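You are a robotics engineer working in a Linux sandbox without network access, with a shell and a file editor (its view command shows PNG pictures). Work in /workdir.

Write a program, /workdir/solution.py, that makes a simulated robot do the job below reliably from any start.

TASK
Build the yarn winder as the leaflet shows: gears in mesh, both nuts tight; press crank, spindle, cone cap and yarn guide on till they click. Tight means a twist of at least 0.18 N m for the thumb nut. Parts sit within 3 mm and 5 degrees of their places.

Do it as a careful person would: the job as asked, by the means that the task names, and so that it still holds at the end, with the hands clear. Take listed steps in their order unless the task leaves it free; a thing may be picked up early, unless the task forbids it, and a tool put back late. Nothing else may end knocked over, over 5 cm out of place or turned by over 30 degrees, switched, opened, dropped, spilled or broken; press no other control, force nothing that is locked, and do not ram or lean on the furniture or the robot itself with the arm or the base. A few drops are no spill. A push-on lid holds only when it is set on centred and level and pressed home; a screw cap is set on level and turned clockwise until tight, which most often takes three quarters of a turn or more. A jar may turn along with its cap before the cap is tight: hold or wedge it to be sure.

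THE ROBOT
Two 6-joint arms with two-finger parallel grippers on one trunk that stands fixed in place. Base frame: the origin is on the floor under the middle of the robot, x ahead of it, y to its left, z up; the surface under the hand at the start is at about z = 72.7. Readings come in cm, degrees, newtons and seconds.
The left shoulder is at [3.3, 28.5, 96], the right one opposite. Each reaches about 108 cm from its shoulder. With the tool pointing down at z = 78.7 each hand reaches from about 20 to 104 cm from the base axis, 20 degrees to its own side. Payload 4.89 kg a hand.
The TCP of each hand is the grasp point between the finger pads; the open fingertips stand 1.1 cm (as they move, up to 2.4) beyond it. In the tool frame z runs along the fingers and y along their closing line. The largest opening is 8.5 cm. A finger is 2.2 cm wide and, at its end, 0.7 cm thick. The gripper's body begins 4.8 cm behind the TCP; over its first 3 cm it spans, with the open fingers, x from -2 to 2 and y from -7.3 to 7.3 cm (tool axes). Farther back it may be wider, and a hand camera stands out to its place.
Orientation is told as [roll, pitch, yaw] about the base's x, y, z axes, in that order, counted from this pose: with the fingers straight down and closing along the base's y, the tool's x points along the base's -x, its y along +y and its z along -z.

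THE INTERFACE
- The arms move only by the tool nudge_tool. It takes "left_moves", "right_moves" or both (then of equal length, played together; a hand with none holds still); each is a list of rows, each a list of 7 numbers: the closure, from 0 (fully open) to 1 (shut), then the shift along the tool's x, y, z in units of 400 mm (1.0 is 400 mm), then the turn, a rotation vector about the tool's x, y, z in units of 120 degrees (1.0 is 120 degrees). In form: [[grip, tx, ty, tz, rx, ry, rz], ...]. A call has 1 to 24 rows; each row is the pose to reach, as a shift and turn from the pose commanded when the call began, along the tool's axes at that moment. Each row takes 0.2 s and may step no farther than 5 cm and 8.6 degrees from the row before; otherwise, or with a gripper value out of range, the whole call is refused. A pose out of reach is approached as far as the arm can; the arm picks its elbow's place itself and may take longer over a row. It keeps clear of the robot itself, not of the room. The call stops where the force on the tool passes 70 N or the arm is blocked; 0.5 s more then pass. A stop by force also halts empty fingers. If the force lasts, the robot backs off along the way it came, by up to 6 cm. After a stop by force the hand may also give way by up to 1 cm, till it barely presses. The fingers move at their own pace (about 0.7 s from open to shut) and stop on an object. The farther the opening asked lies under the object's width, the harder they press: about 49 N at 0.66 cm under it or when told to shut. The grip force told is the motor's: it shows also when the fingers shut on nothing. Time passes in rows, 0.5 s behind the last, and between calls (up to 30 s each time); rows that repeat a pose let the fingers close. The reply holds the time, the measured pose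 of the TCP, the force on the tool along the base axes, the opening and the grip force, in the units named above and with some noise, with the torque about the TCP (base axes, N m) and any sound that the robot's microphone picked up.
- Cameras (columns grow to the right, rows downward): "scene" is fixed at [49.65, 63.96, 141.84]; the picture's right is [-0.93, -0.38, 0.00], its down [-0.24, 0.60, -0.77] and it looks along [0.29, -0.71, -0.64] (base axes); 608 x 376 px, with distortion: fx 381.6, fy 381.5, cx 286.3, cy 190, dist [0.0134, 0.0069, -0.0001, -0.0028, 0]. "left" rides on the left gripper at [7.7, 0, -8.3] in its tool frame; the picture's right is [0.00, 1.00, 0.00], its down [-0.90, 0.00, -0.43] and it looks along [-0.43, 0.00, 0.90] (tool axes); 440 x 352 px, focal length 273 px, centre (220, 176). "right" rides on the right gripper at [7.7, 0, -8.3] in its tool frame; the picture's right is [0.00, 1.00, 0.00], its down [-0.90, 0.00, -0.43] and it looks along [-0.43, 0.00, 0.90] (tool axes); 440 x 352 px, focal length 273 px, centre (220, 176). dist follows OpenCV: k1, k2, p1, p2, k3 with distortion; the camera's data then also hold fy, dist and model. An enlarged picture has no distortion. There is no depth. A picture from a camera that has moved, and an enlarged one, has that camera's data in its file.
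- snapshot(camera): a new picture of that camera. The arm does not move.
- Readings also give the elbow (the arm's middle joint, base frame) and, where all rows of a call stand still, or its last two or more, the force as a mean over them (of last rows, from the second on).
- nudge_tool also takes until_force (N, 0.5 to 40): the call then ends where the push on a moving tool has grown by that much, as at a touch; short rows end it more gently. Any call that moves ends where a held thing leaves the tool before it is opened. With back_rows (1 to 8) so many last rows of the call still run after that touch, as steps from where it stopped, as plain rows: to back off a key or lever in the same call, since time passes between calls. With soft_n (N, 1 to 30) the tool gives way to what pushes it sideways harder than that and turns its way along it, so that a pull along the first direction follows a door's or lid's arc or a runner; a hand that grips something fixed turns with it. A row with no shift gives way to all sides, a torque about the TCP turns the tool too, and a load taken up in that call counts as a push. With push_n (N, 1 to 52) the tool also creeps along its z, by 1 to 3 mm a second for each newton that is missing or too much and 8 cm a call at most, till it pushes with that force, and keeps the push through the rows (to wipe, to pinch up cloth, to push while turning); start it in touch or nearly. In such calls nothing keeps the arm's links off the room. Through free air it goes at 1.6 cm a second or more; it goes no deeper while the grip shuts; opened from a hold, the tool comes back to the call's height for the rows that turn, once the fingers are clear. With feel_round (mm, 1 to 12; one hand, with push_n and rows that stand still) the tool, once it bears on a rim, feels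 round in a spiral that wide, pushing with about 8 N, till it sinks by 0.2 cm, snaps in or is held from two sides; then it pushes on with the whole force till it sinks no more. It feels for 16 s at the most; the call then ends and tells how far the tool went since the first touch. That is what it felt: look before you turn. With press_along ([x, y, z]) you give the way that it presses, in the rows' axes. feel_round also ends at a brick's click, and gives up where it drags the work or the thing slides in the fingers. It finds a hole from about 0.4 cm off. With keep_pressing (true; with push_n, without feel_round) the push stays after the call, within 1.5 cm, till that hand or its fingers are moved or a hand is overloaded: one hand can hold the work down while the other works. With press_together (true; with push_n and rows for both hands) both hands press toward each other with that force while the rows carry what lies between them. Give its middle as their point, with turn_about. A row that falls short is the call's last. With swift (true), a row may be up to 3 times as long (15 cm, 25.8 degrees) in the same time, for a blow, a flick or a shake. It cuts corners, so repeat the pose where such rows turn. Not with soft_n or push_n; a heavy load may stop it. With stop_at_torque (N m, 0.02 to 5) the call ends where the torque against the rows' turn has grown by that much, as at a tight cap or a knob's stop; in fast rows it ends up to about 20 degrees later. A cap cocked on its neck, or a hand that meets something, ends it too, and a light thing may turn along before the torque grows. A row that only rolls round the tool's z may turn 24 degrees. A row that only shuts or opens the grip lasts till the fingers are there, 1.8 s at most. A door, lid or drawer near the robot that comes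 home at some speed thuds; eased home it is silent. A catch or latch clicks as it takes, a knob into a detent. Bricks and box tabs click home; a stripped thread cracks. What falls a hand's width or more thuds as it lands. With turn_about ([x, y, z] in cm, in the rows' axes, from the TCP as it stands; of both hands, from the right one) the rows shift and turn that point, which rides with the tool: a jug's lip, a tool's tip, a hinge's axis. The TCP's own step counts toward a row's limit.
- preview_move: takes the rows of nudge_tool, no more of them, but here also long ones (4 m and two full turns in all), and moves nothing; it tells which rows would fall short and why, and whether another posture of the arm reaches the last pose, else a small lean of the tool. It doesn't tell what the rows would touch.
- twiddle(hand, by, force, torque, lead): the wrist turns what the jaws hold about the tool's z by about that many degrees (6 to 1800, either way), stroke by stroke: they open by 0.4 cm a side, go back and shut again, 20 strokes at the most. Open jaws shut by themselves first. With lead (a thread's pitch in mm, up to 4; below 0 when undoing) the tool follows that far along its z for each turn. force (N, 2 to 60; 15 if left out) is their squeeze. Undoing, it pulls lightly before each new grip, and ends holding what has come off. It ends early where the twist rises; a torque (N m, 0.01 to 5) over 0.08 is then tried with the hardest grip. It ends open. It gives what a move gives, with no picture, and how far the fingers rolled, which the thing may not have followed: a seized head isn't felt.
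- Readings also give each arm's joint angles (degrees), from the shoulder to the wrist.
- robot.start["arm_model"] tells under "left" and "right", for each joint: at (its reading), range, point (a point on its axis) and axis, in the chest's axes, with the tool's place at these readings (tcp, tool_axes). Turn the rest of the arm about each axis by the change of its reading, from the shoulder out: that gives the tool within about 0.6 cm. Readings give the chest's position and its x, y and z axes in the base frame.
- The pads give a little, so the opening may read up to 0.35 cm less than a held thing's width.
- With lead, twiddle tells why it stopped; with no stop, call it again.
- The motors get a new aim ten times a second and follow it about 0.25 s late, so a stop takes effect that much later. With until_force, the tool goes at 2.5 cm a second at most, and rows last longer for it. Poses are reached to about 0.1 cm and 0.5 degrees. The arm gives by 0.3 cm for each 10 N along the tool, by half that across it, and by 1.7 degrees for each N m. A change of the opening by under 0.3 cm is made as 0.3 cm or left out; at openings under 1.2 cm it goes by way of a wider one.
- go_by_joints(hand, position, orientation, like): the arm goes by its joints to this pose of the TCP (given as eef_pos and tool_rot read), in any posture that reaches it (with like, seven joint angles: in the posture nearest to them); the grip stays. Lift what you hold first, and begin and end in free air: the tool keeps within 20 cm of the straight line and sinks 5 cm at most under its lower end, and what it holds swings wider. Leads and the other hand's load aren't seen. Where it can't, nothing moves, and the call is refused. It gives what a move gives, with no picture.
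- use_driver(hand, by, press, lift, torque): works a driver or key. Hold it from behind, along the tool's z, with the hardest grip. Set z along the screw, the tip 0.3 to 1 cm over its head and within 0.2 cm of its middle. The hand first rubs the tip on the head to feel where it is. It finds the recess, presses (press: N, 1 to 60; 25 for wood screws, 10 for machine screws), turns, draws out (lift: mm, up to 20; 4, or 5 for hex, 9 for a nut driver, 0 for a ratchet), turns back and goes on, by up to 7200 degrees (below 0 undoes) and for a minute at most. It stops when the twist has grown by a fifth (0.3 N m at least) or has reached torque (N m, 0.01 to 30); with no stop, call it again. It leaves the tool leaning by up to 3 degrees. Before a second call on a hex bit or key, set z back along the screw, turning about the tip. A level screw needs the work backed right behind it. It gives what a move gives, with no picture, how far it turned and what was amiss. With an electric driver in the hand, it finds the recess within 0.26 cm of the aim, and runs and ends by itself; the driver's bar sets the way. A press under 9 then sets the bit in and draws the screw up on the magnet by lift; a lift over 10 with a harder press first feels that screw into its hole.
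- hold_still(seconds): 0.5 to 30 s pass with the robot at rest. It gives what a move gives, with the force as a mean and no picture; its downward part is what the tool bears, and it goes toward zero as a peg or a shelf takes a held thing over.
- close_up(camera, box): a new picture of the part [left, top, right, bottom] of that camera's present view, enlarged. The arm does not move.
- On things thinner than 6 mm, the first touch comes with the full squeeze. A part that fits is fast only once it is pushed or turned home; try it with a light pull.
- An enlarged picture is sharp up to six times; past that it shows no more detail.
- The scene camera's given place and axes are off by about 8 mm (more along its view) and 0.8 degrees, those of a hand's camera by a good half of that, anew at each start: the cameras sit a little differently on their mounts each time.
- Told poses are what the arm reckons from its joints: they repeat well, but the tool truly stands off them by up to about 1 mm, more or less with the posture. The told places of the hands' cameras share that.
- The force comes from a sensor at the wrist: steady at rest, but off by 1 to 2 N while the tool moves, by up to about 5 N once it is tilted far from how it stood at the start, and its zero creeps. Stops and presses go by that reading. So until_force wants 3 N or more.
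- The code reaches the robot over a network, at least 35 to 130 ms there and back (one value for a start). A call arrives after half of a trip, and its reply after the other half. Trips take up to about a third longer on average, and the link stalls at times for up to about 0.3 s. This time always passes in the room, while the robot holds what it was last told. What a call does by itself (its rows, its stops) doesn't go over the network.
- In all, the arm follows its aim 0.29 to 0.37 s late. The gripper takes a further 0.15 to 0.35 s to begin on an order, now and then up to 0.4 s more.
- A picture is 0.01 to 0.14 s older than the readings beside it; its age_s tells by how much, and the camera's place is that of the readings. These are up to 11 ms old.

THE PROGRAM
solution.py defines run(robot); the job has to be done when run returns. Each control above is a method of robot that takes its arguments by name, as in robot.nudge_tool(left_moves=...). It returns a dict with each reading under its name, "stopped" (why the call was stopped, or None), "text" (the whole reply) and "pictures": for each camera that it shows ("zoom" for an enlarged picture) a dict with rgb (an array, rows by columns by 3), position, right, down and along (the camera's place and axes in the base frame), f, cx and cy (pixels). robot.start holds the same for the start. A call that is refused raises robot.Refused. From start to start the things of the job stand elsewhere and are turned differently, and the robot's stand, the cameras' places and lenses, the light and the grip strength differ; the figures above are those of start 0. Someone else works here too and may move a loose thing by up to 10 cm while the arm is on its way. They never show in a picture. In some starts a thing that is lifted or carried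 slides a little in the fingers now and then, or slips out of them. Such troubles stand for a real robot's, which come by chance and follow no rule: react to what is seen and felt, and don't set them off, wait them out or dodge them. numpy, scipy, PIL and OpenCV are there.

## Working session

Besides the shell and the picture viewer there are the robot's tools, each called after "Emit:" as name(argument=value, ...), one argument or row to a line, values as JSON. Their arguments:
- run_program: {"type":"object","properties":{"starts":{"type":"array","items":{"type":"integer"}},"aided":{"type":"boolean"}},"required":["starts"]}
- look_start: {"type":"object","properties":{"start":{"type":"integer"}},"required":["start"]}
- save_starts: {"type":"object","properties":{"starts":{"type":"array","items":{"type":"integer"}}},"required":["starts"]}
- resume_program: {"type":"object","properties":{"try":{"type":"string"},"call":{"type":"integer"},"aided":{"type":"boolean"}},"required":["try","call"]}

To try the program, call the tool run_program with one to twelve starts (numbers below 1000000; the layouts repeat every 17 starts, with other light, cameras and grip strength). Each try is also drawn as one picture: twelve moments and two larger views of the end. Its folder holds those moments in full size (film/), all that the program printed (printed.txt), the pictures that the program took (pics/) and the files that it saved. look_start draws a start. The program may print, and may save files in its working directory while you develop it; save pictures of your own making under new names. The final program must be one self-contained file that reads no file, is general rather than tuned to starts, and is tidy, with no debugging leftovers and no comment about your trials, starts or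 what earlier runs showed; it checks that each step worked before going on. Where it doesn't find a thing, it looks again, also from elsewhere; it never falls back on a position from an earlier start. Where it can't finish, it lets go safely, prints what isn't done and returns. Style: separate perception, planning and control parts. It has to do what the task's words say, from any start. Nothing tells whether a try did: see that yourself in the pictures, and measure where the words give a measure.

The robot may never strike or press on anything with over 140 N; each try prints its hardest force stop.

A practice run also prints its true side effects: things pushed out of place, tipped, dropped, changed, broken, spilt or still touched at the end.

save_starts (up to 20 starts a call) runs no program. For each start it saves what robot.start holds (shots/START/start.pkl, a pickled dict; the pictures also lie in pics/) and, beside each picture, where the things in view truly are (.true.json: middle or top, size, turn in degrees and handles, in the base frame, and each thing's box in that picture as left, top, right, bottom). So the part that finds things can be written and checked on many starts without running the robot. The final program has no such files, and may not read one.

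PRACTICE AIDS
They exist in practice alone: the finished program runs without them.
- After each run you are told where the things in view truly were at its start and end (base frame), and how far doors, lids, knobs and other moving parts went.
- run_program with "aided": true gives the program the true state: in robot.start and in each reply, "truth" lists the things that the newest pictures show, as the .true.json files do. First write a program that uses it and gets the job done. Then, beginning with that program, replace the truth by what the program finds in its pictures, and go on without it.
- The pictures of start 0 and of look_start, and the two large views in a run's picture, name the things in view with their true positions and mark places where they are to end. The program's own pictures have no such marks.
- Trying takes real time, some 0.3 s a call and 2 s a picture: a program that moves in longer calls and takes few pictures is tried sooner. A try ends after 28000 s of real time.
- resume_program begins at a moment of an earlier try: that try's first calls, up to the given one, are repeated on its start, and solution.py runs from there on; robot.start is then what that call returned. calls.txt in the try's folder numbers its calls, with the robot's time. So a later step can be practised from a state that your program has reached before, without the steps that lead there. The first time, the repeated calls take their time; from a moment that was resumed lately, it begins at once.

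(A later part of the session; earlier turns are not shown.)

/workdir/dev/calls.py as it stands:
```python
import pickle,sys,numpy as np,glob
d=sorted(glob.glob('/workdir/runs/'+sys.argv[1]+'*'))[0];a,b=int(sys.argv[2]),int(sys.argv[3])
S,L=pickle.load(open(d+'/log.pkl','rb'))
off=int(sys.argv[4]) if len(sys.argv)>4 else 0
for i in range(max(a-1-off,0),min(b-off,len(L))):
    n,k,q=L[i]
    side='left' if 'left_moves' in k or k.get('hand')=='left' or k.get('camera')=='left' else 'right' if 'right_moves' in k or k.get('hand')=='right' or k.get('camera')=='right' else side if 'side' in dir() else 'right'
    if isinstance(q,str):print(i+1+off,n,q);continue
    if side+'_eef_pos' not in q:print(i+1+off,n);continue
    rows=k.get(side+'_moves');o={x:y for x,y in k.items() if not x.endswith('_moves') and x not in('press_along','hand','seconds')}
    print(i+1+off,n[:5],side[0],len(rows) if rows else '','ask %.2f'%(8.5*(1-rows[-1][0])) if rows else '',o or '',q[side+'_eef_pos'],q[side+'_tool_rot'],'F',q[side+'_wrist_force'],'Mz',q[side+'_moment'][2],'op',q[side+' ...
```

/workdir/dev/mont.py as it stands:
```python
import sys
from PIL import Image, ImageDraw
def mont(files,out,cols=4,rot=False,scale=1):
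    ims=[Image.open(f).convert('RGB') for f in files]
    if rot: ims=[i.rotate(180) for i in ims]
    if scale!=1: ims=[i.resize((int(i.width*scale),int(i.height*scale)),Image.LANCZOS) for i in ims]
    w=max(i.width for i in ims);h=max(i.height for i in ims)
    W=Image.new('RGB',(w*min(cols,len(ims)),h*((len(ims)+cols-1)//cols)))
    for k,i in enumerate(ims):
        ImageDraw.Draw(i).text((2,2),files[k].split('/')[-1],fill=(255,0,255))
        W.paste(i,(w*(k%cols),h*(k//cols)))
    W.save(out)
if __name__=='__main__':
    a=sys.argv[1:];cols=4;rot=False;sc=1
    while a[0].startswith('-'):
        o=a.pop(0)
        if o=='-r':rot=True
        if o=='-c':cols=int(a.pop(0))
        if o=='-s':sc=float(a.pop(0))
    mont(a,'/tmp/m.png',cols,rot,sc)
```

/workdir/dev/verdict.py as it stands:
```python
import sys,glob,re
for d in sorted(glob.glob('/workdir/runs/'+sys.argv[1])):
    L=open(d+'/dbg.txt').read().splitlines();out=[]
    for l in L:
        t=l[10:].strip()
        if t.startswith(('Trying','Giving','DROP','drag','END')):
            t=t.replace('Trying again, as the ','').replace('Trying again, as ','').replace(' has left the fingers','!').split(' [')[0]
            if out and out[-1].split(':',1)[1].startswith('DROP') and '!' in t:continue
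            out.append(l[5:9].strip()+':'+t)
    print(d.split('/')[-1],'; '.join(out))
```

Emit:
run_program(
  starts=[44,45,46,47,48,49,50,51,52,53,54,55],
  aided=true,
)

```text
start 44: the program ran to its end; ended at 1599 s after 910 calls; force stops 0; side effects: none; picture: runs/020_start44/film.png
truly, at the start (base frame, cm): large gear middle [73.2, 19.3, 76.2], turned -160.0 degrees; idler gear middle [59.3, -2.5, 74.4], turned -69.0 degrees; small gear middle [87.2, 14.4, 76.2], turned 131.0 degrees; spacer sleeve middle [65.5, 21.9, 74.5], turned -103.0 degrees; spacer sleeve middle [84.6, 1.0, 74.5], turned -168.0 degrees; bridge plate middle [81.0, -15.6, 75.2], turned -95.0 degrees; yarn cone middle [61.3, -46.2, 77.0], turned -79.0 degrees; thumb nut middle [59.2, -27.7, 74.3], turned -109.0 degrees; thumb nut middle [47.6, -51.9, 74.3], turned -28.0 degrees; crank middle [55.4, 7.3, 74.9], turned 80.0 degrees; cone spindle middle [66.1, -35.6, 75.5], turned 141.0 degrees; cone cap middle [54.6, -52.0, 74.4], turned -60.0 degrees; yarn guide middle [77.8, -48.5, 80.8], turned -95.0 degrees; toy fish middle [69.9, 32.0, 74.0], turned -10.0 degrees; pate can middle [59.7, 32.9, 74.4], turned -95.0 degrees; address label middle [84.5, 35.3, 80.4], turned -95.0 degrees
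truly, at the end (base frame, cm): large gear middle [70.1, -8.7, 78.5], turned 175.0 degrees; idler gear middle [69.6, -14.4, 76.7], turned -105.0 degrees; small gear middle [69.3, -18.2, 78.5], turned 86.0 degrees; spacer sleeve middle [68.9, -22.4, 76.8], turned -72.0 degrees; spacer sleeve middle [70.6, -3.2, 76.8], turned 29.0 degrees; bridge plate middle [69.7, -12.9, 78.1], turned -95.0 degrees; yarn cone middle [69.3, -18.2, 86.0], turned -48.0 degrees; thumb nut middle [70.6, -3.2, 79.2], turned -74.0 degrees; thumb nut middle [68.9, -22.4, 79.2], turned 46.0 degrees; crank middle [70.2, -6.7, 82.5], turned -94.0 degrees; cone spindle middle [69.3, -18.2, 85.5], turned 74.0 degrees; treat box middle [70.7, 41.0, 74.5], turned -92.0 degrees; small brown carton back wall middle [73.5, 59.3, 74.0], turned to 178.0 degrees (shut 90.0, open 0.0)
truly, parts that move: small brown carton back bottom flap turns from 90 (shut) to 0 (open) degrees: 0 at the start, 0 to 0 on the way, 0 at the end; small brown carton right bottom flap turns from 90 (shut) to 0 (open) degrees: -0 at the start, -0 to -0 on the way, -0 at the end; small brown carton back wall turns from 90 (shut) to 0 (open) degrees: 178 at the start, 178 to 178 on the way, 178 at the end
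910 END real 2360 pics 229

start 45: the program ran to its end; ended at 2100 s after 1163 calls; force stops 0; side effects: none; picture: runs/020_start45/film.png
truly, at the start (base frame, cm): large gear middle [64.2, 41.8, 76.2], turned -179.0 degrees; idler gear middle [62.4, 9.7, 74.4], turned -167.0 degrees; small gear middle [84.3, 30.4, 76.2], turned 102.0 degrees; spacer sleeve middle [63.3, 25.7, 74.5], turned 136.0 degrees; spacer sleeve middle [69.4, 28.3, 74.5], turned -39.0 degrees; bridge plate middle [90.8, 4.7, 75.2], turned -88.0 degrees; yarn cone middle [89.1, -33.9, 77.0], turned -178.0 degrees; thumb nut middle [66.2, -2.9, 74.3], turned -63.0 degrees; thumb nut middle [62.0, -21.8, 74.3], turned 30.0 degrees; crank middle [92.0, 35.5, 74.9], turned 154.0 degrees; cone spindle middle [71.9, -13.6, 75.4], turned 158.0 degrees; cone cap middle [101.1, -31.8, 73.5], turned -75.0 degrees; yarn guide middle [91.3, -28.3, 80.7], turned -88.0 degrees; pate can middle [64.1, 50.5, 74.4], turned -88.0 degrees; toy fish middle [74.3, 50.8, 74.0], turned -3.0 degrees; catnip tin middle [63.8, 59.5, 74.7], turned -88.0 degrees
truly, at the end (base frame, cm): large gear middle [79.1, 10.4, 78.5], turned 144.0 degrees; idler gear middle [79.3, 4.6, 76.7], turned 141.0 degrees; small gear middle [79.4, 0.8, 78.5], turned 92.0 degrees; spacer sleeve middle [79.0, 15.9, 76.8], turned -129.0 degrees; bridge plate middle [79.3, 6.3, 78.1], turned -88.0 degrees; yarn cone middle [79.4, 0.8, 86.0], turned -146.0 degrees; thumb nut middle [79.0, 15.9, 79.2], turned -50.0 degrees; thumb nut middle [79.5, -3.4, 79.2], turned 86.0 degrees; crank middle [79.1, 12.4, 82.5], turned -89.0 degrees; cone spindle middle [79.4, 0.8, 85.5], turned -101.0 degrees; cone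 cap middle [79.4, 0.8, 90.3], turned 125.0 degrees; yarn guide middle [79.6, -7.4, 81.6], turned 91.0 degrees; pate can middle [64.1, 50.5, 74.4], turned -88.0 degrees; catnip tin middle [63.8, 59.5, 74.7], turned -88.0 degrees; toy fish middle [74.3, 50.8, 74.0], turned -3.0 degrees; treat box middle [74.1, 59.8, 74.5], turned -85.0 degrees
1162 Giving up, as the yarn guide would not go on.
1163 END real 3153 pics 317

start 46: the program ran to its end; ended at 1993 s after 1159 calls; force stops 0; side effects: none; picture: runs/020_start46/film.png
truly, at the start (base frame, cm): large gear middle [67.0, 1.9, 75.8], turned 70.0 degrees; idler gear middle [72.0, 40.4, 74.0], turned 33.0 degrees; small gear middle [94.4, 27.7, 75.8], turned -21.0 degrees; spacer sleeve middle [69.0, 32.2, 74.1], turned 112.0 degrees; spacer sleeve middle [69.0, 14.8, 74.1], turned 153.0 degrees; bridge plate middle [90.9, 3.0, 74.8], turned -95.0 degrees; yarn cone middle [87.5, -36.1, 76.6], turned -42.0 degrees; thumb nut middle [70.6, -12.7, 73.9], turned 70.0 degrees; thumb nut middle [87.8, -24.0, 73.9], turned -179.0 degrees; crank middle [95.6, 38.0, 74.5], turned -95.0 degrees; cone spindle middle [76.5, -16.7, 78.3], turned -95.0 degrees; cone cap middle [59.9, -28.3, 74.0], turned -38.0 degrees; yarn guide middle [87.4, -29.8, 80.3], turned -95.0 degrees; winder base middle [79.4, 4.1, 76.5], turned -95.0 degrees; green project board middle [78.0, 4.2, 73.5], turned -95.0 degrees; pate can middle [69.9, 51.7, 74.0], turned -95.0 degrees
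truly, at the end (base frame, cm): large gear middle [80.0, 10.1, 78.1], turned 72.0 degrees; idler gear middle [79.5, 4.3, 76.3], turned -66.0 degrees; small gear middle [79.1, 0.5, 78.1], turned 144.0 degrees; bridge plate middle [79.7, 5.9, 77.7], turned -95.0 degrees; yarn cone middle [79.1, 0.5, 85.6], turned -19.0 degrees; thumb nut middle [80.5, 15.5, 78.8], turned 114.0 degrees; thumb nut middle [78.7, -3.7, 78.8], turned 76.0 degrees; crank middle [80.1, 12.0, 82.1], turned -95.0 degrees; cone spindle middle [79.1, 0.5, 85.1], turned -87.0 degrees; cone cap middle [79.1, 0.5, 89.9], turned -22.0 degrees; yarn guide middle [78.3, -7.7, 81.2], turned 86.0 degrees; pate can middle [69.9, 51.7, 74.0], turned -95.0 degrees; catnip tin middle [70.7, 60.6, 74.3], turned -95.0 degrees
1158 Giving up, as the yarn guide would not go on.
1159 END real 2887 pics 294

start 47: the program ran to its end; ended at 1326 s after 793 calls; force stops 0; side effects: none; picture: runs/020_start47/film.png
truly, at the start (base frame, cm): large gear middle [80.8, 23.9, 75.6], turned -111.0 degrees; idler gear middle [67.6, 32.8, 73.8], turned -64.0 degrees; small gear middle [62.7, 12.7, 75.6], turned -112.0 degrees; spacer sleeve middle [88.6, 19.9, 73.9], turned 84.0 degrees; spacer sleeve middle [92.4, 16.8, 73.9], turned 173.0 degrees; bridge plate middle [89.3, -9.4, 74.6], turned -99.0 degrees; yarn cone middle [65.2, -37.9, 76.4], turned 133.0 degrees; thumb nut middle [66.9, -18.7, 73.7], turned 141.0 degrees; thumb nut middle [77.9, -27.6, 73.7], turned -159.0 degrees; crank middle [65.4, -1.2, 74.3], turned 43.0 degrees; cone spindle middle [69.3, -28.4, 74.8], turned 125.0 degrees; cone cap middle [56.7, -43.3, 73.8], turned 96.0 degrees; yarn guide middle [83.8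, -41.9, 80.1], turned -99.0 degrees; pate can middle [71.5, 40.5, 73.8], turned -99.0 degrees; winder base middle [78.0, -7.6, 76.3], turned -99.0 degrees; green project board middle [76.5, -7.4, 73.3], turned -99.0 degrees
truly, at the end (base frame, cm): large gear middle [78.8, -1.7, 77.9], turned -125.0 degrees; idler gear middle [77.9, -7.4, 76.1], turned -29.0 degrees; small gear middle [77.3, -11.2, 77.9], turned -128.0 degrees; spacer sleeve middle [76.7, -15.2, 76.2], turned -16.0 degrees; spacer sleeve middle [79.8, 3.7, 76.2], turned -107.0 degrees; bridge plate middle [78.2, -5.7, 77.5], turned -99.0 degrees; yarn cone middle [77.3, -11.2, 85.4], turned 160.0 degrees; thumb nut middle [79.7, 3.8, 78.6], turned 164.0 degrees; thumb nut middle [76.7, -15.3, 78.6], turned -137.0 degrees; crank middle [79.1, 0.2, 81.9], turned -98.0 degrees; cone spindle middle [77.3, -11.2, 84.9], turned 80.0 degrees; cone cap middle [77.3, -11.2, 89.7], turned 126.0 degrees; yarn guide middle [76.1, -19.3, 80.8], turned -99.0 degrees; catnip tin middle [72.8, 49.4, 74.1], turned -99.0 degrees; pate can middle [71.5, 40.5, 73.8], turned -99.0 degrees
793 END real 2030 pics 199

start 48: the program ran to its end; ended at 1510 s after 887 calls; force stops 0; side effects: none; picture: runs/020_start48/film.png
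truly, at the start (base frame, cm): large gear middle [91.5, 31.1, 77.4], turned 125.0 degrees; idler gear middle [67.1, 18.8, 75.6], turned 94.0 degrees; small gear middle [61.7, 3.7, 77.4], turned -8.0 degrees; spacer sleeve middle [67.8, 12.2, 75.6], turned 131.0 degrees; spacer sleeve middle [65.2, 25.0, 75.6], turned -53.0 degrees; bridge plate middle [90.2, -4.2, 76.3], turned -94.0 degrees; yarn cone middle [78.7, -41.5, 78.1], turned -74.0 degrees; thumb nut middle [65.0, -24.8, 75.4], turned -61.0 degrees; thumb nut middle [61.1, -4.8, 75.4], turned -34.0 degrees; crank middle [84.0, 16.0, 76.0], turned 8.0 degrees; cone spindle middle [76.7, -26.0, 76.6], turned 46.0 degrees; cone cap middle [60.5, -43.8, 74.6], turned 79.0 degrees; yarn guide middle [87.6, -37.1, 81.9], turned -94.0 degrees; pate can middle [67.9, 43.8, 75.5], turned -94.0 degrees; winder base middle [78.7, -3.5, 78.0], turned -94.0 degrees; green project board middle [77.2, -3.4, 75.1], turned -94.0 degrees
truly, at the end (base frame, cm): large gear middle [79.1, 2.5, 79.7], turned 96.0 degrees; idler gear middle [78.6, -3.3, 77.9], turned 57.0 degrees; small gear middle [78.4, -7.1, 79.7], turned -3.0 degrees; bridge plate middle [78.8, -1.6, 79.2], turned -93.0 degrees; yarn cone middle [78.3, -7.1, 87.1], turned -44.0 degrees; thumb nut middle [78.2, -11.3, 80.3], turned -37.0 degrees; thumb nut middle [79.4, 8.0, 80.3], turned -60.0 degrees; crank middle [79.2, 4.4, 83.6], turned -94.0 degrees; cone spindle middle [78.4, -7.1, 86.6], turned -116.0 degrees; cone cap middle [78.4, -7.1, 91.4], turned 112.0 degrees; yarn guide middle [77.9, -15.3, 82.6], turned -94.0 degrees
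887 END real 2434 pics 208

start 49: the program ran to its end; ended at 1969 s after 1134 calls; force stops 0; side effects: none; picture: runs/020_start49/film.png
truly, at the start (base frame, cm): large gear middle [53.7, 32.2, 76.0], turned -5.0 degrees; idler gear middle [72.8, 48.1, 74.2], turned -148.0 degrees; small gear middle [56.5, 23.3, 76.0], turned -171.0 degrees; spacer sleeve middle [79.8, 48.0, 74.2], turned 96.0 degrees; spacer sleeve middle [59.3, 13.6, 74.2], turned -2.0 degrees; bridge plate middle [87.3, 15.5, 74.9], turned -76.0 degrees; yarn cone middle [86.8, -17.0, 76.7], turned -156.0 degrees; thumb nut middle [69.7, -8.6, 74.0], turned -76.0 degrees; thumb nut middle [61.0, 8.8, 74.0], turned -179.0 degrees; crank middle [73.8, 35.2, 74.7], turned 112.0 degrees; cone spindle middle [77.4, -7.5, 75.2], turned 49.0 degrees; cone cap middle [70.0, -25.7, 74.1], turned -126.0 degrees; yarn guide middle [95.0, -16.6, 80.5], turned -76.0 degrees; toy fish middle [61.1, 56.8, 73.7], turned 9.0 degrees; pate can middle [51.2, 54.3, 74.1], turned -76.0 degrees; winder base middle [76.2, 12.6, 76.6], turned -76.0 degrees
truly, at the end (base frame, cm): large gear middle [74.7, 18.5, 78.3], turned -9.0 degrees; idler gear middle [76.2, 12.8, 76.5], turned 112.0 degrees; small gear middle [77.0, 9.1, 78.3], turned -164.0 degrees; bridge plate middle [75.8, 14.4, 77.8], turned -76.0 degrees; yarn cone middle [77.0, 9.1, 85.8], turned -26.0 degrees; thumb nut middle [78.1, 5.1, 78.9], turned -95.0 degrees; thumb nut middle [73.3, 23.8, 78.9], turned 148.0 degrees; crank middle [74.3, 20.4, 82.3], turned -76.0 degrees; cone spindle middle [77.0, 9.1, 85.3], turned 132.0 degrees; cone cap middle [77.0, 9.1, 90.1], turned -108.0 degrees; yarn guide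 middle [79.1, 1.2, 81.2], turned -77.0 degrees; pate can middle [51.2, 54.3, 74.1], turned -76.0 degrees; catnip tin middle [49.0, 63.0, 74.4], turned -76.0 degrees; toy fish middle [61.1, 56.8, 73.7], turned 9.0 degrees; treat box middle [59.0, 65.6, 74.2], turned -73.0 degrees; address label middle [73.9, 64.7, 80.2], turned -76.0 degrees
1134 END real 2858 pics 330

start 50: the program ran to its end; ended at 1530 s after 920 calls; force stops 0; side effects: yw carrier on the floor; picture: runs/020_start50/film.png
truly, at the start (base frame, cm): large gear middle [70.0, 11.2, 75.6], turned 168.0 degrees; idler gear middle [69.7, 24.3, 73.8], turned -18.0 degrees; small gear middle [69.1, -7.0, 75.6], turned 135.0 degrees; spacer sleeve middle [92.0, 11.8, 73.9], turned -94.0 degrees; spacer sleeve middle [66.2, 0.8, 73.9], turned 78.0 degrees; bridge plate middle [94.2, -8.3, 74.6], turned -89.0 degrees; yarn cone middle [85.0, -38.6, 76.4], turned 9.0 degrees; thumb nut middle [71.1, -15.8, 73.7], turned 48.0 degrees; thumb nut middle [90.2, -30.3, 73.7], turned -39.0 degrees; crank middle [101.3, 19.0, 73.8], turned 22.0 degrees; cone spindle middle [73.3, -23.9, 74.8], turned 13.0 degrees; cone cap middle [82.6, -53.2, 72.9], turned -94.0 degrees; yarn guide middle [94.1, -41.3, 80.1], turned -89.0 degrees; pate can middle [68.3, 37.9, 73.8], turned -89.0 degrees; catnip tin middle [68.2, 46.9, 74.1], turned -89.0 degrees; winder base middle [82.7, -8.5, 76.3], turned -89.0 degrees
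truly, at the end (base frame, cm): large gear middle [82.6, -2.4, 77.9], turned 155.0 degrees; idler gear middle [82.7, -8.3, 76.1], turned 21.0 degrees; small gear middle [82.7, -12.0, 77.9], turned -59.0 degrees; spacer sleeve middle [82.8, -16.3, 76.2], turned 127.0 degrees; bridge plate middle [82.7, -6.6, 77.4], turned -90.0 degrees; yarn cone middle [85.0, -38.6, 76.4], turned 9.0 degrees; thumb nut middle [82.6, 3.0, 78.5], turned 48.0 degrees; thumb nut middle [82.8, -16.3, 78.5], turned -34.0 degrees; crank middle [82.6, -0.5, 81.9], turned -90.0 degrees; cone spindle middle [44.9, 3.9, 3.4], turned 101.0 degrees; cone cap middle [82.6, -53.2, 72.9], turned -94.0 degrees; yarn guide middle [94.1, -41.3, 80.1], turned -89.0 degrees; catnip tin middle [68.2, 46.9, 74.1], turned -89.0 degrees; pate can middle [68.3, 37.9, 73.8], turned -89.0 degrees; small brown carton back bottom flap middle [70.6, 65.4, 73.3], turned to 0.0 degrees (shut 90.0, open 0.0)
truly, parts that move: small brown carton back bottom flap turns from 90 (shut) to 0 (open) degrees: 0 at the start, 0 to 0 on the way, 0 at the end; small brown carton right bottom flap turns from 90 (shut) to 0 (open) degrees: -0 at the start, -0 to -0 on the way, -0 at the end
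919 Giving up, as the spindle is nowhere in sight.
920 END real 2265 pics 317

start 51: the program ran to its end; ended at 1615 s after 892 calls; force stops 0; side effects: none; picture: runs/020_start51/film.png
truly, at the start (base frame, cm): large gear middle [80.9, 21.3, 75.7], turned -136.0 degrees; idler gear middle [68.3, 31.9, 73.9], turned 164.0 degrees; small gear middle [60.8, 16.4, 75.7], turned 48.0 degrees; spacer sleeve middle [90.9, 25.4, 74.0], turned -48.0 degrees; spacer sleeve middle [91.1, 21.4, 74.0], turned 34.0 degrees; bridge plate middle [87.5, -7.7, 74.7], turned -94.0 degrees; yarn cone middle [86.1, -45.8, 76.5], turned -21.0 degrees; thumb nut middle [64.3, -13.8, 73.8], turned -32.0 degrees; thumb nut middle [61.4, -3.5, 73.8], turned 51.0 degrees; crank middle [69.4, 17.1, 74.4], turned -103.0 degrees; cone spindle middle [70.2, -29.9, 74.9], turned -137.0 degrees; cone cap middle [75.9, -42.0, 73.9], turned 144.0 degrees; yarn guide middle [84.6, -40.6, 80.2], turned -94.0 degrees; winder base middle [76.0, -6.8, 76.4], turned -94.0 degrees; pate can middle [65.5, 40.5, 73.9], turned -94.0 degrees; green project board middle [74.5, -6.7, 73.4], turned -94.0 degrees
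truly, at the end (base frame, cm): large gear middle [76.4, -0.8, 78.0], turned -146.0 degrees; idler gear middle [76.0, -6.5, 76.2], turned 76.0 degrees; small gear middle [75.7, -10.4, 78.0], turned 23.0 degrees; bridge plate middle [76.2, -5.0, 77.6], turned -94.0 degrees; yarn cone middle [75.7, -10.4, 85.5], turned 6.0 degrees; thumb nut middle [75.4, -14.5, 78.7], turned 11.0 degrees; thumb nut middle [76.9, 4.7, 78.7], turned 16.0 degrees; crank middle [76.6, 1.2, 82.0], turned -94.0 degrees; cone spindle middle [75.7, -10.4, 85.0], turned 112.0 degrees; cone cap middle [75.7, -10.4, 89.8], turned 172.0 degrees; yarn guide middle [75.2, -18.5, 80.9], turned -94.0 degrees; catnip tin middle [66.2, 49.5, 74.2], turned -94.0 degrees; pate can middle [65.5, 40.5, 73.9], turned -94.0 degrees; small brown carton right bottom flap middle [70.3, 64.8, 72.8], turned to -0.0 degrees (shut 90.0, open 0.0); small brown carton back bottom flap middle [70.1, 67.8, 73.5], turned to 0.0 degrees (shut 90.0, open 0.0)
truly, parts that move: small brown carton right bottom flap turns from 90 (shut) to 0 (open) degrees: -0 at the start, -0 to -0 on the way, -0 at the end; small brown carton back bottom flap turns from 90 (shut) to 0 (open) degrees: 0 at the start, 0 to 0 on the way, 0 at the end
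892 END real 2634 pics 223

start 52: the program ran to its end; ended at 1617 s after 953 calls; force stops 0; side effects: none; picture: runs/020_start52/film.png
truly, at the start (base frame, cm): large gear middle [68.3, 41.0, 76.7], turned 7.0 degrees; idler gear middle [62.0, 9.4, 74.9], turned 50.0 degrees; small gear middle [60.2, 22.0, 76.7], turned -134.0 degrees; spacer sleeve middle [92.5, 44.8, 74.0], turned 99.0 degrees; spacer sleeve middle [66.0, 51.9, 74.2], turned 167.0 degrees; bridge plate middle [89.0, 12.3, 75.6], turned -84.0 degrees; yarn cone middle [82.5, -24.6, 77.4], turned 105.0 degrees; thumb nut middle [69.2, -12.1, 74.7], turned -11.0 degrees; thumb nut middle [59.8, -1.8, 74.7], turned -89.0 degrees; crank middle [79.8, 42.8, 75.3], turned -102.0 degrees; cone spindle middle [77.0, -7.8, 76.8], turned 111.0 degrees; cone cap middle [66.4, -20.4, 74.8], turned 84.0 degrees; yarn guide middle [92.0, -20.5, 81.2], turned -84.0 degrees; pate can middle [59.0, 55.9, 74.8], turned -84.0 degrees; winder base middle [77.6, 11.1, 77.3], turned -84.0 degrees; green project board middle [76.1, 11.0, 74.4], turned -84.0 degrees
truly, at the end (base frame, cm): large gear middle [77.0, 17.1, 79.0], turned -23.0 degrees; idler gear middle [77.6, 11.3, 77.2], turned -13.0 degrees; small gear middle [77.9, 7.5, 79.0], turned -146.0 degrees; bridge plate middle [77.4, 13.0, 78.5], turned -84.0 degrees; yarn cone middle [77.9, 7.6, 86.4], turned 111.0 degrees; thumb nut middle [78.4, 3.4, 79.6], turned 6.0 degrees; thumb nut middle [76.4, 22.6, 79.6], turned -79.0 degrees; crank middle [76.8, 19.0, 82.9], turned -83.0 degrees; cone spindle middle [77.9, 7.5, 85.9], turned -81.0 degrees; cone cap middle [77.9, 7.5, 90.7], turned 115.0 degrees; yarn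 guide middle [78.9, -0.6, 81.9], turned -83.0 degrees; pate can middle [59.0, 55.9, 74.8], turned -84.0 degrees; toy fish middle [69.1, 57.0, 74.4], turned 1.0 degrees; treat box middle [68.3, 66.0, 74.9], turned -81.0 degrees
953 END real 2290 pics 265

start 53: the program ran to its end; ended at 1395 s after 780 calls; force stops 0; side effects: none; picture: runs/020_start53/film.png
truly, at the start (base frame, cm): large gear middle [67.5, -26.8, 76.7], turned 85.0 degrees; idler gear middle [85.3, -1.5, 74.9], turned 79.0 degrees; small gear middle [92.8, -11.3, 76.7], turned -148.0 degrees; spacer sleeve middle [64.9, -15.7, 74.9], turned 31.0 degrees; spacer sleeve middle [70.5, -2.8, 74.9], turned 177.0 degrees; bridge plate middle [92.6, -32.8, 75.6], turned -104.0 degrees; yarn cone middle [91.5, -69.9, 76.5], turned -47.0 degrees; thumb nut middle [69.0, -38.0, 74.7], turned -124.0 degrees; thumb nut middle [81.7, -55.6, 74.7], turned 89.0 degrees; crank middle [95.2, -3.9, 75.3], turned -25.0 degrees; cone spindle middle [74.1, -53.1, 75.9], turned -91.0 degrees; cone cap middle [58.6, -60.9, 74.8], turned 57.0 degrees; yarn guide middle [84.1, -64.7, 81.2], turned -104.0 degrees; winder base middle [81.4, -30.0, 77.3], turned -104.0 degrees
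truly, at the end (base frame, cm): large gear middle [82.8, -24.2, 79.0], turned 89.0 degrees; idler gear middle [81.5, -29.8, 77.2], turned 126.0 degrees; small gear middle [80.5, -33.5, 79.0], turned -164.0 degrees; spacer sleeve middle [79.5, -37.5, 77.2], turned -139.0 degrees; bridge plate middle [81.9, -28.2, 78.5], turned -104.0 degrees; yarn cone middle [80.5, -33.5, 86.4], turned -46.0 degrees; thumb nut middle [84.2, -18.8, 79.6], turned -35.0 degrees; thumb nut middle [79.5, -37.6, 79.6], turned 64.0 degrees; crank middle [83.3, -22.3, 82.9], turned -104.0 degrees; cone spindle middle [80.5, -33.5, 85.9], turned -170.0 degrees; cone cap middle [80.5, -33.5, 90.7], turned 84.0 degrees; yarn guide middle [78.6, -41.5, 81.9], turned -103.0 degrees
780 END real 2221 pics 201

start 54: the program ran to its end; ended at 1115 s after 705 calls; force stops 0; side effects: none; picture: runs/020_start54/film.png
truly, at the start (base frame, cm): large gear middle [57.5, 42.5, 76.6], turned 179.0 degrees; idler gear middle [76.8, 63.1, 74.8], turned -163.0 degrees; small gear middle [88.9, 45.5, 76.6], turned -132.0 degrees; spacer sleeve middle [67.2, 52.8, 74.8], turned 47.0 degrees; spacer sleeve middle [78.0, 48.1, 74.8], turned -29.0 degrees; bridge plate middle [90.1, 25.3, 75.5], turned -80.0 degrees; yarn cone middle [70.3, -12.0, 77.3], turned 130.0 degrees; thumb nut middle [69.5, 14.3, 74.6], turned 31.0 degrees; thumb nut middle [61.1, 12.4, 74.6], turned -108.0 degrees; crank middle [69.1, 61.2, 74.9], turned -63.0 degrees; cone spindle middle [78.2, 0.8, 75.8], turned 118.0 degrees; cone cap middle [82.6, -20.7, 73.8], turned 53.0 degrees; yarn guide middle [95.7, -7.2, 81.1], turned -80.0 degrees; pate can middle [56.7, 66.4, 74.7], turned -80.0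 degrees; toy fish middle [66.7, 68.3, 74.3], turned 5.0 degrees; address label middle [80.0, 75.3, 80.8], turned -80.0 degrees
truly, at the end (base frame, cm): large gear middle [77.7, 29.1, 78.9], turned 165.0 degrees; idler gear middle [78.8, 23.4, 77.1], turned 111.0 degrees; small gear middle [79.5, 19.6, 78.9], turned -140.0 degrees; spacer sleeve middle [80.2, 15.6, 77.1], turned -48.0 degrees; spacer sleeve middle [76.7, 34.5, 77.1], turned -118.0 degrees; bridge plate middle [85.6, 25.6, 75.5], turned -80.0 degrees; yarn cone middle [70.3, -12.0, 77.3], turned 130.0 degrees; thumb nut middle [69.5, 14.3, 74.6], turned 31.0 degrees; thumb nut middle [61.1, 12.4, 74.6], turned -108.0 degrees; crank middle [69.1, 61.2, 74.9], turned -63.0 degrees; cone spindle middle [78.0, 0.7, 75.8], turned 142.0 degrees; cone cap middle [82.6, -20.7, 73.8], turned 53.0 degrees; yarn guide middle [95.7, -7.2, 81.1], turned -80.0 degrees; pate can middle [56.7, 66.4, 74.7], turned -80.0 degrees; catnip tin middle [55.1, 75.3, 75.0], turned -80.0 degrees; toy fish middle [66.7, 68.3, 74.3], turned 5.0 degrees
704 Giving up, as the bridge plate would not go on.
705 END real 1384 pics 240

start 55: the program ran to its end; ended at 1423 s after 847 calls; force stops 0; side effects: none; picture: runs/020_start55/film.png
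truly, at the start (base frame, cm): large gear middle [76.2, 17.6, 77.0], turned 10.0 degrees; idler gear middle [97.2, 28.9, 75.2], turned -4.0 degrees; small gear middle [84.0, 36.2, 76.3], turned -14.0 degrees; spacer sleeve middle [94.8, 6.1, 75.3], turned -118.0 degrees; spacer sleeve middle [69.3, 8.7, 75.3], turned 121.0 degrees; bridge plate middle [92.6, -8.5, 76.0], turned -97.0 degrees; yarn cone middle [72.9, -48.3, 77.3], turned -26.0 degrees; thumb nut middle [70.1, -25.9, 75.1], turned -160.0 degrees; thumb nut middle [63.5, -2.5, 75.1], turned 129.0 degrees; crank middle [66.6, 23.6, 75.7], turned -128.0 degrees; cone spindle middle [77.6, -27.8, 79.5], turned -97.0 degrees; cone cap middle [59.1, -44.2, 75.2], turned -63.0 degrees; yarn guide middle [88.1, -41.2, 81.5], turned -97.0 degrees; pate can middle [73.1, 40.8, 75.2], turned -97.0 degrees; winder base middle [81.2, -7.1, 77.7], turned -97.0 degrees; green project board middle [79.7, -6.9, 74.7], turned -97.0 degrees
truly, at the end (base frame, cm): large gear middle [81.9, -1.1, 79.3], turned 6.0 degrees; idler gear middle [81.2, -6.9, 77.5], turned -67.0 degrees; small gear middle [80.7, -10.7, 79.3], turned -7.0 degrees; spacer sleeve middle [80.3, -14.8, 77.6], turned 172.0 degrees; bridge plate middle [81.5, -5.2, 78.8], turned -97.0 degrees; yarn cone middle [80.7, -10.7, 86.8], turned 13.0 degrees; thumb nut middle [80.2, -14.8, 79.9], turned -163.0 degrees; thumb nut middle [82.6, 4.3, 79.9], turned 129.0 degrees; crank middle [82.1, 0.8, 83.3], turned -96.0 degrees; cone spindle middle [80.7, -10.7, 86.3], turned -86.0 degrees; cone cap middle [80.7, -10.7, 91.1], turned -34.0 degrees; yarn guide middle [79.8, -18.8, 82.2], turned -95.0 degrees; catnip tin middle [74.2, 49.7, 75.5],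 turned -97.0 degrees; pate can middle [73.1, 40.8, 75.2], turned -97.0 degrees
847 END real 2132 pics 219
```

```bash
cd /workdir && python dev/verdict.py '020*' | cut -c1-700; sed -n '/STEP yarn guide/,$p' runs/020_start45/dbg.txt | grep -v "surveyed\|  base\|  aim\|  note\|  grip\|threaded" | cut -c1-150 | head -24;  grep -h "  spin" runs/020_start*/dbg.txt | grep "11.8 " | awk '{print $4,$NF}' | tr '\n' ';'; tail -8 runs/020_start44/dbg.txt | cut -c1-150
```

```text
020_start44 95:DROP large gear; 148:fingers have not got the part.; 165:idler gear is not where it was seen.; 241:DROP spacer sleeve; 377:DROP bridge plate; 432:DROP thumb nut; 621:DROP crank; 737:DROP spindle; 847:DROP yarn guide; 910:END real 2360 pics 229
020_start45 162:DROP large gear; 340:fingers have not got the part.; 359:spacer sleeve is not where it was seen.; 411:DROP bridge plate; 521:DROP thumb nut; 824:DROP yarn cone; 933:DROP yarn guide; 961:no grasp brings the yarn guide to its place.; 1162:Giving up, as the yarn guide would not go on.; 1163:END real 3153 pics 317
020_start46 130:fingers have not got the part.; 147:idler gear is not where it was seen.; 174:DROP idler gear; 224:DROP small gear; 309:DROP spacer sleeve; 380:DROP bridge plate; 432:DROP thumb nut; 563:no grasp brings the thumb nut to its place.; 747:DROP crank; 934:DROP yarn guide; 960:no grasp brings the yarn guide to its place.; 1158:Giving up, as the yarn guide would not go on.; 1159:END real 2887 pics 294
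020_start47 141:DROP idler gear; 201:DROP small gear; 262:DROP spacer sleeve; 336:DROP bridge plate; 604:DROP spindle; 731:DROP yarn guide; 793:END real 2030 pics 199
020_start48 170:DROP spacer sleeve; 244:DROP bridge plate; 349:no grasp brings the thumb nut to its place.; 509:DROP crank; 581:DROP spindle; 753:DROP yarn guide; 779:no grasp brings the yarn guide to its place.; 887:END real 2434 pics 208
020_start49 170:fingers have not got the part.; 187:idler gear is not where it was seen.; 296:DROP small gear; 349:DROP spacer sleeve; 657:DROP crank; 865:DROP yarn cone; 1016:DROP yarn guide; 1134:END real 2858 pics 330
020_start50 106:DROP large gear; 179:DROP small gear; 329:DROP bridge plate; 448:fingers have not got the part.; 465:thumb nut is not where it was seen.; 492:DROP thumb nut; 628:DROP crank; 750:DROP spindle; 919:Giving up, as the spindle is nowhere in sight.; 920:END real 2265 pics 317
020_start51 141:DROP large gear; 285:DROP bridge plate; 536:DROP crank; 790:DROP yarn guide; 892:END real 2634 pics 223
020_start52 257:DROP spacer sleeve; 357:DROP bridge plate; 403:DROP thumb nut; 598:DROP crank; 692:DROP spindle; 755:DROP yarn cone; 810:DROP cone cap; 869:DROP yarn guide; 953:END real 2290 pics 265
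020_start53 248:DROP bridge plate; 297:DROP thumb nut; 637:DROP yarn cone; 716:DROP yarn guide; 780:END real 2221 pics 201
020_start54 111:DROP large gear; 162:DROP idler gear; 211:DROP small gear; 285:DROP spacer sleeve; 337:DROP bridge plate; 363:drag left; 379:no grasp brings the bridge plate to its place.; 403:no grasp brings the bridge plate to its place.; 410:drag left; 426:no grasp brings the bridge plate to its place.; 449:no grasp brings the bridge plate to its place.; 456:drag left; 472:no grasp brings the bridge plate to its place.; 495:no grasp brings the bridge plate to its place.; 502:drag left; 518:no grasp brings the bridge plate to its place.; 541:no grasp brings the bridge plate to its place.; 548:drag left; 566:no grasp brings the bridge plate to its place.; 589:no grasp brings the bridge plat
020_start55 103:fingers have not got the part.; 120:large gear is not where it was seen.; 188:DROP small gear; 262:DROP spacer sleeve; 335:DROP bridge plate; 568:DROP crank; 723:DROP yarn guide; 764:no grasp brings the yarn guide to its place.; 847:END real 2132 pics 219
1652  923 STEP yarn guide
1652  923   plan yarn guide right lean 14 w 1.8+1.2 seat
1664  930   examine yarn guide 0.65 at [33.16 10.98  0.43] tilt 0.0 | err [ 0.03 -0.04 -0.02] truetilt 0 dyaw 1.5
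1677  933   DROP yarn guide [15.76  2.07  6.42]
1680  934 Trying again, as the yarn guide has left the fingers.
1698  946   seat yarn guide 0.10 at [11.73  0.03  1.52] tilt 1.5 | err [11.56  6.22  7.28] truetilt 90 dyaw 68.7
1704  949   holder yarn guide 0.23 at [32.97 11.03  0.35] tilt 0.0 | err [ 23.13 -14.86   6.11] truetilt 90 dyaw 68.8
1732  961   examine yarn guide 0.66 at [23.73 -9.16  1.01] tilt 90.0 | err [ 0.08 -0.07  0.11] truetilt 90 dyaw -0.1
1732  961 Trying again, as no grasp brings the yarn guide to its place.
1747  968   plan yarn guide right lean 44 w 1.8+1.2 seat
1763  975   examine yarn guide 0.72 at [23.69 -9.09  0.9 ] tilt 88.4 | err [ 0.08 -0.01  0.16] truetilt 90 dyaw -2.3
1781  981   held yarn guide  0.77 [0.03 0.02 0.08] [ 0.   -0.22  0.15]  err [ 0.03 -0.13 -0.1 ] truetilt 2 dyaw 3.5
1790  988   seat yarn guide 0.80 at [11.78  0.01  1.3 ] tilt 1.9 | err [ 0.08 -0.26 -0.05] truetilt 0 dyaw 3.5
1799  993   spin -163.8 at [11.8  0.   1.2] tilt 0.0 | err [ 0.09  0.05 -0.15] truetilt 0 dyaw 0.1
1799  993   plan yarn guide right lean 14 w 1.8+1.2 seat
1812 1000   examine yarn guide 0.76 at [11.93  0.05  1.29] tilt 0.1 | err [ 0.14 -0.07 -0.06] truetilt 0 dyaw -0.3
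1830 1007   held yarn guide  0.74 [-0.01 -0.    0.04] [ 0.1  -0.6  -1.23]  err [ 0.13 -0.04 -0.08] truetilt 0 dyaw 1.0
1840 1015   seat yarn guide 0.82 at [11.83  0.01  1.43] tilt 0.5 | err [ 0.14 -0.07  0.03] truetilt 0 dyaw 1.8
1848 1020   spin 178.4 at [11.8  0.   1.2] tilt 0.0 | err [ 0.09  0.07 -0.19] truetilt 0 dyaw 0.3
1848 1020   plan yarn guide right lean 15 w 1.8+1.2 seat
1860 1027   examine yarn guide 0.72 at [11.93  0.05  1.33] tilt 0.1 | err [ 0.14 -0.06 -0.05] truetilt 0 dyaw 0.5
1879 1034   held yarn guide  0.79 [0.01 0.02 0.04] [ 0.11 -0.54 -1.34]  err [ 0.02 -0.03 -0.07] truetilt 0 dyaw 1.2
1889 1043   seat yarn guide 0.81 at [11.83 -0.03  1.42] tilt 0.4 | err [ 0.07 -0.04  0.  ] truetilt 0 dyaw 1.8
1898 1048   spin 177.1 at [11.8 -0.   1.2] tilt 0.0 | err [ 0.1   0.04 -0.21] truetilt 0 dyaw -1.0
-1.7 -0.4;-163.8 0.1;178.4 0.3;177.1 -1.0;-178.6 -0.7;-179.8 0.1;178.1 0.0;179.1 -0.0;-164.3 -1.6;-178.6 -0.9;-178.2 -0.5;-179.5 -1.9;-177.4 -1.8;179.8 -1.5;-178.1 0.5;-1.0 -0.8;121.5 -0.1;-1.7 -0.2;117.0 0.3;-2.9 -0.7;-2.6 -0.5;-140.6 0.2;-1.5 -1.7;-0.7 -1.6;-0.6 -1.5;-4.1 -0.9;2.1 0.2;1566  890   spin -1.7 at [11.8 -0.   1.2] tilt 0.1 | err [-0.07  0.07 -0.14] truetilt 0 dyaw -0.4
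1571  894   aim [ 0.05 -0.    0.  ] 0.75 1343
1583  900       ~ nudge_tool None snap []
1585  902   press True -0.03/5 -0.06/9 -0.08/14 -0.16/16 -0.15/9 -0.12/2
1588  904 The yarn guide is on.
1593  908   aim [-0.04 -0.01  0.  ] 0.70 1235
1593  909   spin 0.5 at [-5.99  0.    6.8 ] tilt 0.1 | err [ 0.05  0.01 -0.  ] truetilt 0 dyaw -0.3
1599  910 END real 2360 pics 229
```

```bash
cd /workdir && sed -n '/DROP bridge/,$p' runs/020_start54/dbg.txt | grep -v "surveyed\|  base\|  grip\|threaded" | cut -c1-150 | head -22; python dev/calls.py 020_start54 410 420; ls runs/020_start54/o_04[0-2]*; sed -n '/STEP spindle/,$p' runs/020_start50/dbg.txt | cut -c1-150 | head -14
```

```text
 522  337   DROP bridge plate [-1.12  4.32 11.74]
 524  338 Trying again, as the bridge plate has left the fingers.
 539  350   seat bridge plate 0.41 at [-1.84  0.01  6.69] tilt 0.7 | err [-7.09 -0.57  5.49] truetilt 142 dyaw 1.0
 543  353   holder bridge plate 0.10 at [-0.8  11.03 -0.14] tilt 0.0 | err [ 3.93  0.41 -1.34] truetilt 142 dyaw 0.5
 551  363   examine bridge plate 0.90 at [-1.13  6.82  1.42] tilt 38.2 | err [-0.02  0.01  0.13] truetilt 142 dyaw 0.6
 551  363   note bridge plate 0.90 at [-1.13  6.82  1.42] tilt 38.2 | err [-0.02  0.01  0.13] truetilt 142 dyaw 0.6 
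 551  363   drag left [-0.66  3.95  0.  ]
 564  367   aim [-0.06 -0.01 -0.  ] 0.67 950
 587  379   examine bridge plate 0.22 at [-0.34 19.52 -0.12] tilt 39.3 | err [12.13  1.33 -1.42] truetilt 142 dyaw 13.4
 587  379 Trying again, as no grasp brings the bridge plate to its place.
 598  389   seat bridge plate 0.41 at [-1.85  0.01  6.69] tilt 0.5 | err [-7.08 -0.57  5.46] truetilt 142 dyaw 0.7
 602  392   holder bridge plate 0.10 at [-1.23 10.9   0.59] tilt 0.0 | err [ 3.73  0.79 -0.63] truetilt 142 dyaw 0.5
 605  397   note bridge plate 0.90 at [-1.13  6.87  1.4 ] tilt 37.8 | err [0.03 0.01 0.09] truetilt 142 dyaw 0.5 
 619  403   examine bridge plate 0.90 at [-1.14  6.84  1.43] tilt 37.9 | err [0.   0.01 0.12] truetilt 142 dyaw 0.5
 619  403   note bridge plate 0.90 at [-1.14  6.84  1.43] tilt 37.9 | err [0.   0.01 0.12] truetilt 142 dyaw 0.5 
 619  403 Trying again, as no grasp brings the bridge plate to its place.
 627  410   drag left [-0.66  3.95  0.  ]
 640  414   aim [-0.03  0.02 -0.01] 0.68 947
 662  426   examine bridge plate 0.23 at [-0.1  19.41  0.09] tilt 35.9 | err [12.05  1.14 -1.22] truetilt 142 dyaw 7.9
 662  426 Trying again, as no grasp brings the bridge plate to its place.
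 673  436   seat bridge plate 0.40 at [-1.84 -0.02  6.71] tilt 0.1 | err [-7.14 -0.58  5.52] truetilt 142 dyaw 0.4
 677  439   holder bridge plate 0.10 at [-1.29 10.99  0.18] tilt 0.0 | err [ 3.79  0.87 -1.01] truetilt 142 dyaw 0.4
410 close_up
411 nudge l 1 ask 0.00  [80.2, 23.26, 93.82] [0.3, -0.1, 0.0] F [-0.9, 0.2, -0.3] Mz 0.0 op 0.0 28.0   
412 nudge l 5 ask 0.00  [85.6, 25.6, 88.1] [-0.2, 0.0, 0.0] F [-0.6, 0.5, -0.1] Mz 0.03 op 0.0 27.6   
413 hold_ l    [85.6, 25.6, 88.08] [-0.2, 0.0, 0.0] F [-0.7, 0.5, -0.3] Mz 0.04 op 0.0 27.9   
414 close_up
415 nudge l 20 ask 0.00 {'until_force': 7} [85.53, 25.66, 80.1] [-0.2, 0.0, 0.0] F [-0.5, -0.3, -0.4] Mz 0.02 op 0.0 28.8   
416 nudge l 12 ask 0.00 {'until_force': 4} [85.56, 25.63, 79.29] [-0.2, 0.0, 0.0] F [1.2, -0.3, -0.4] Mz 0.02 op 0.0 27.7 : the force on the tool changed by as much as was asked; the c  
417 nudge l 17 ask 0.00 {'push_n': 6} [89.22, 26.94, 76.34] [-0.2, 0.0, 0.0] F [-5.0, -0.8, 5.2] Mz 0.0 op 0.0 28.0   
418 nudge l 7 ask 0.00  [89.34, 27.03, 84.06] [-0.2, 0.0, 0.0] F [0.0, 0.3, -0.9] Mz -0.01 op 0.0 27.9   
419 hold_ l    [89.34, 27.03, 84.05] [-0.2, 0.0, 0.0] F [-0.1, 0.3, -0.9] Mz -0.01 op 0.0 27.6   
420 nudge l 1 ask 8.50  [89.34, 27.03, 84.05] [-0.2, 0.0, 0.0] F [-0.2, 0.3, -0.7] Mz -0.02 op 8.47 0.0   
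runs/020_start54/o_0403_ex0_bridge_plate.jpg
runs/020_start54/o_0403_ex1_bridge_plate.jpg
runs/020_start54/o_0426_ex0_bridge_plate.jpg
runs/020_start54/o_0426_ex1_bridge_plate.jpg
1207  699 STEP spindle
1207  699   plan spindle right lean 1 w 1.0+1.2 stage [ 16. -16.   4.] tilt 106
1225  707   examine spindle 0.63 at [ 16.03 -14.27   3.45] tilt 106.1 | err [0.   0.01 0.15] truetilt 106
1238  710   grip 1.01 19.3 [-0.07  0.03  0.01]
1243  714   held spindle  0.65 [-0.02 -0.   -0.02] [0.   0.1  0.51]  err [-0.04 -0.04  0.12] truetilt 106
1251  719   plan spindle right lean 46 w 1.0+1.2 stage [ 18. -12.  -0.] tilt 0
1261  726   examine spindle 0.77 at [ 15.73 -15.93   3.51] tilt 106.3 | err [ 0.1  -0.07  0.19] truetilt 106
1272  728   grip 1.01 21.0 [-0.02 -0.07 -0.01]
1282  733   held spindle  0.81 [-0.02  0.    0.  ] [-0.   -0.19  0.02]  err [-0.01 -0.14  0.1 ] truetilt 0
1289  738   plan spindle right lean 0 w 1.0+1.2 seat
1299  745   examine spindle 0.66 at [ 17.99 -11.8    0.1 ] tilt 0.0 | err [-0.03 -0.03  0.01] truetilt 0
1307  749   grip 1.01 21.3 [ 0.06  0.02 -0.05]
1309  750   DROP spindle [ 4.6  -1.   11.71]
1312  751 Trying again, as the spindle has left the fingers.
```

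```bash
cd /workdir && python dev/mont.py -c 3 runs/020_start54/o_0403_ex0_bridge_plate.jpg runs/020_start54/o_0403_ex1_bridge_plate.jpg runs/020_start54/o_0426_ex1_bridge_plate.jpg
```

```text
(no output)
```

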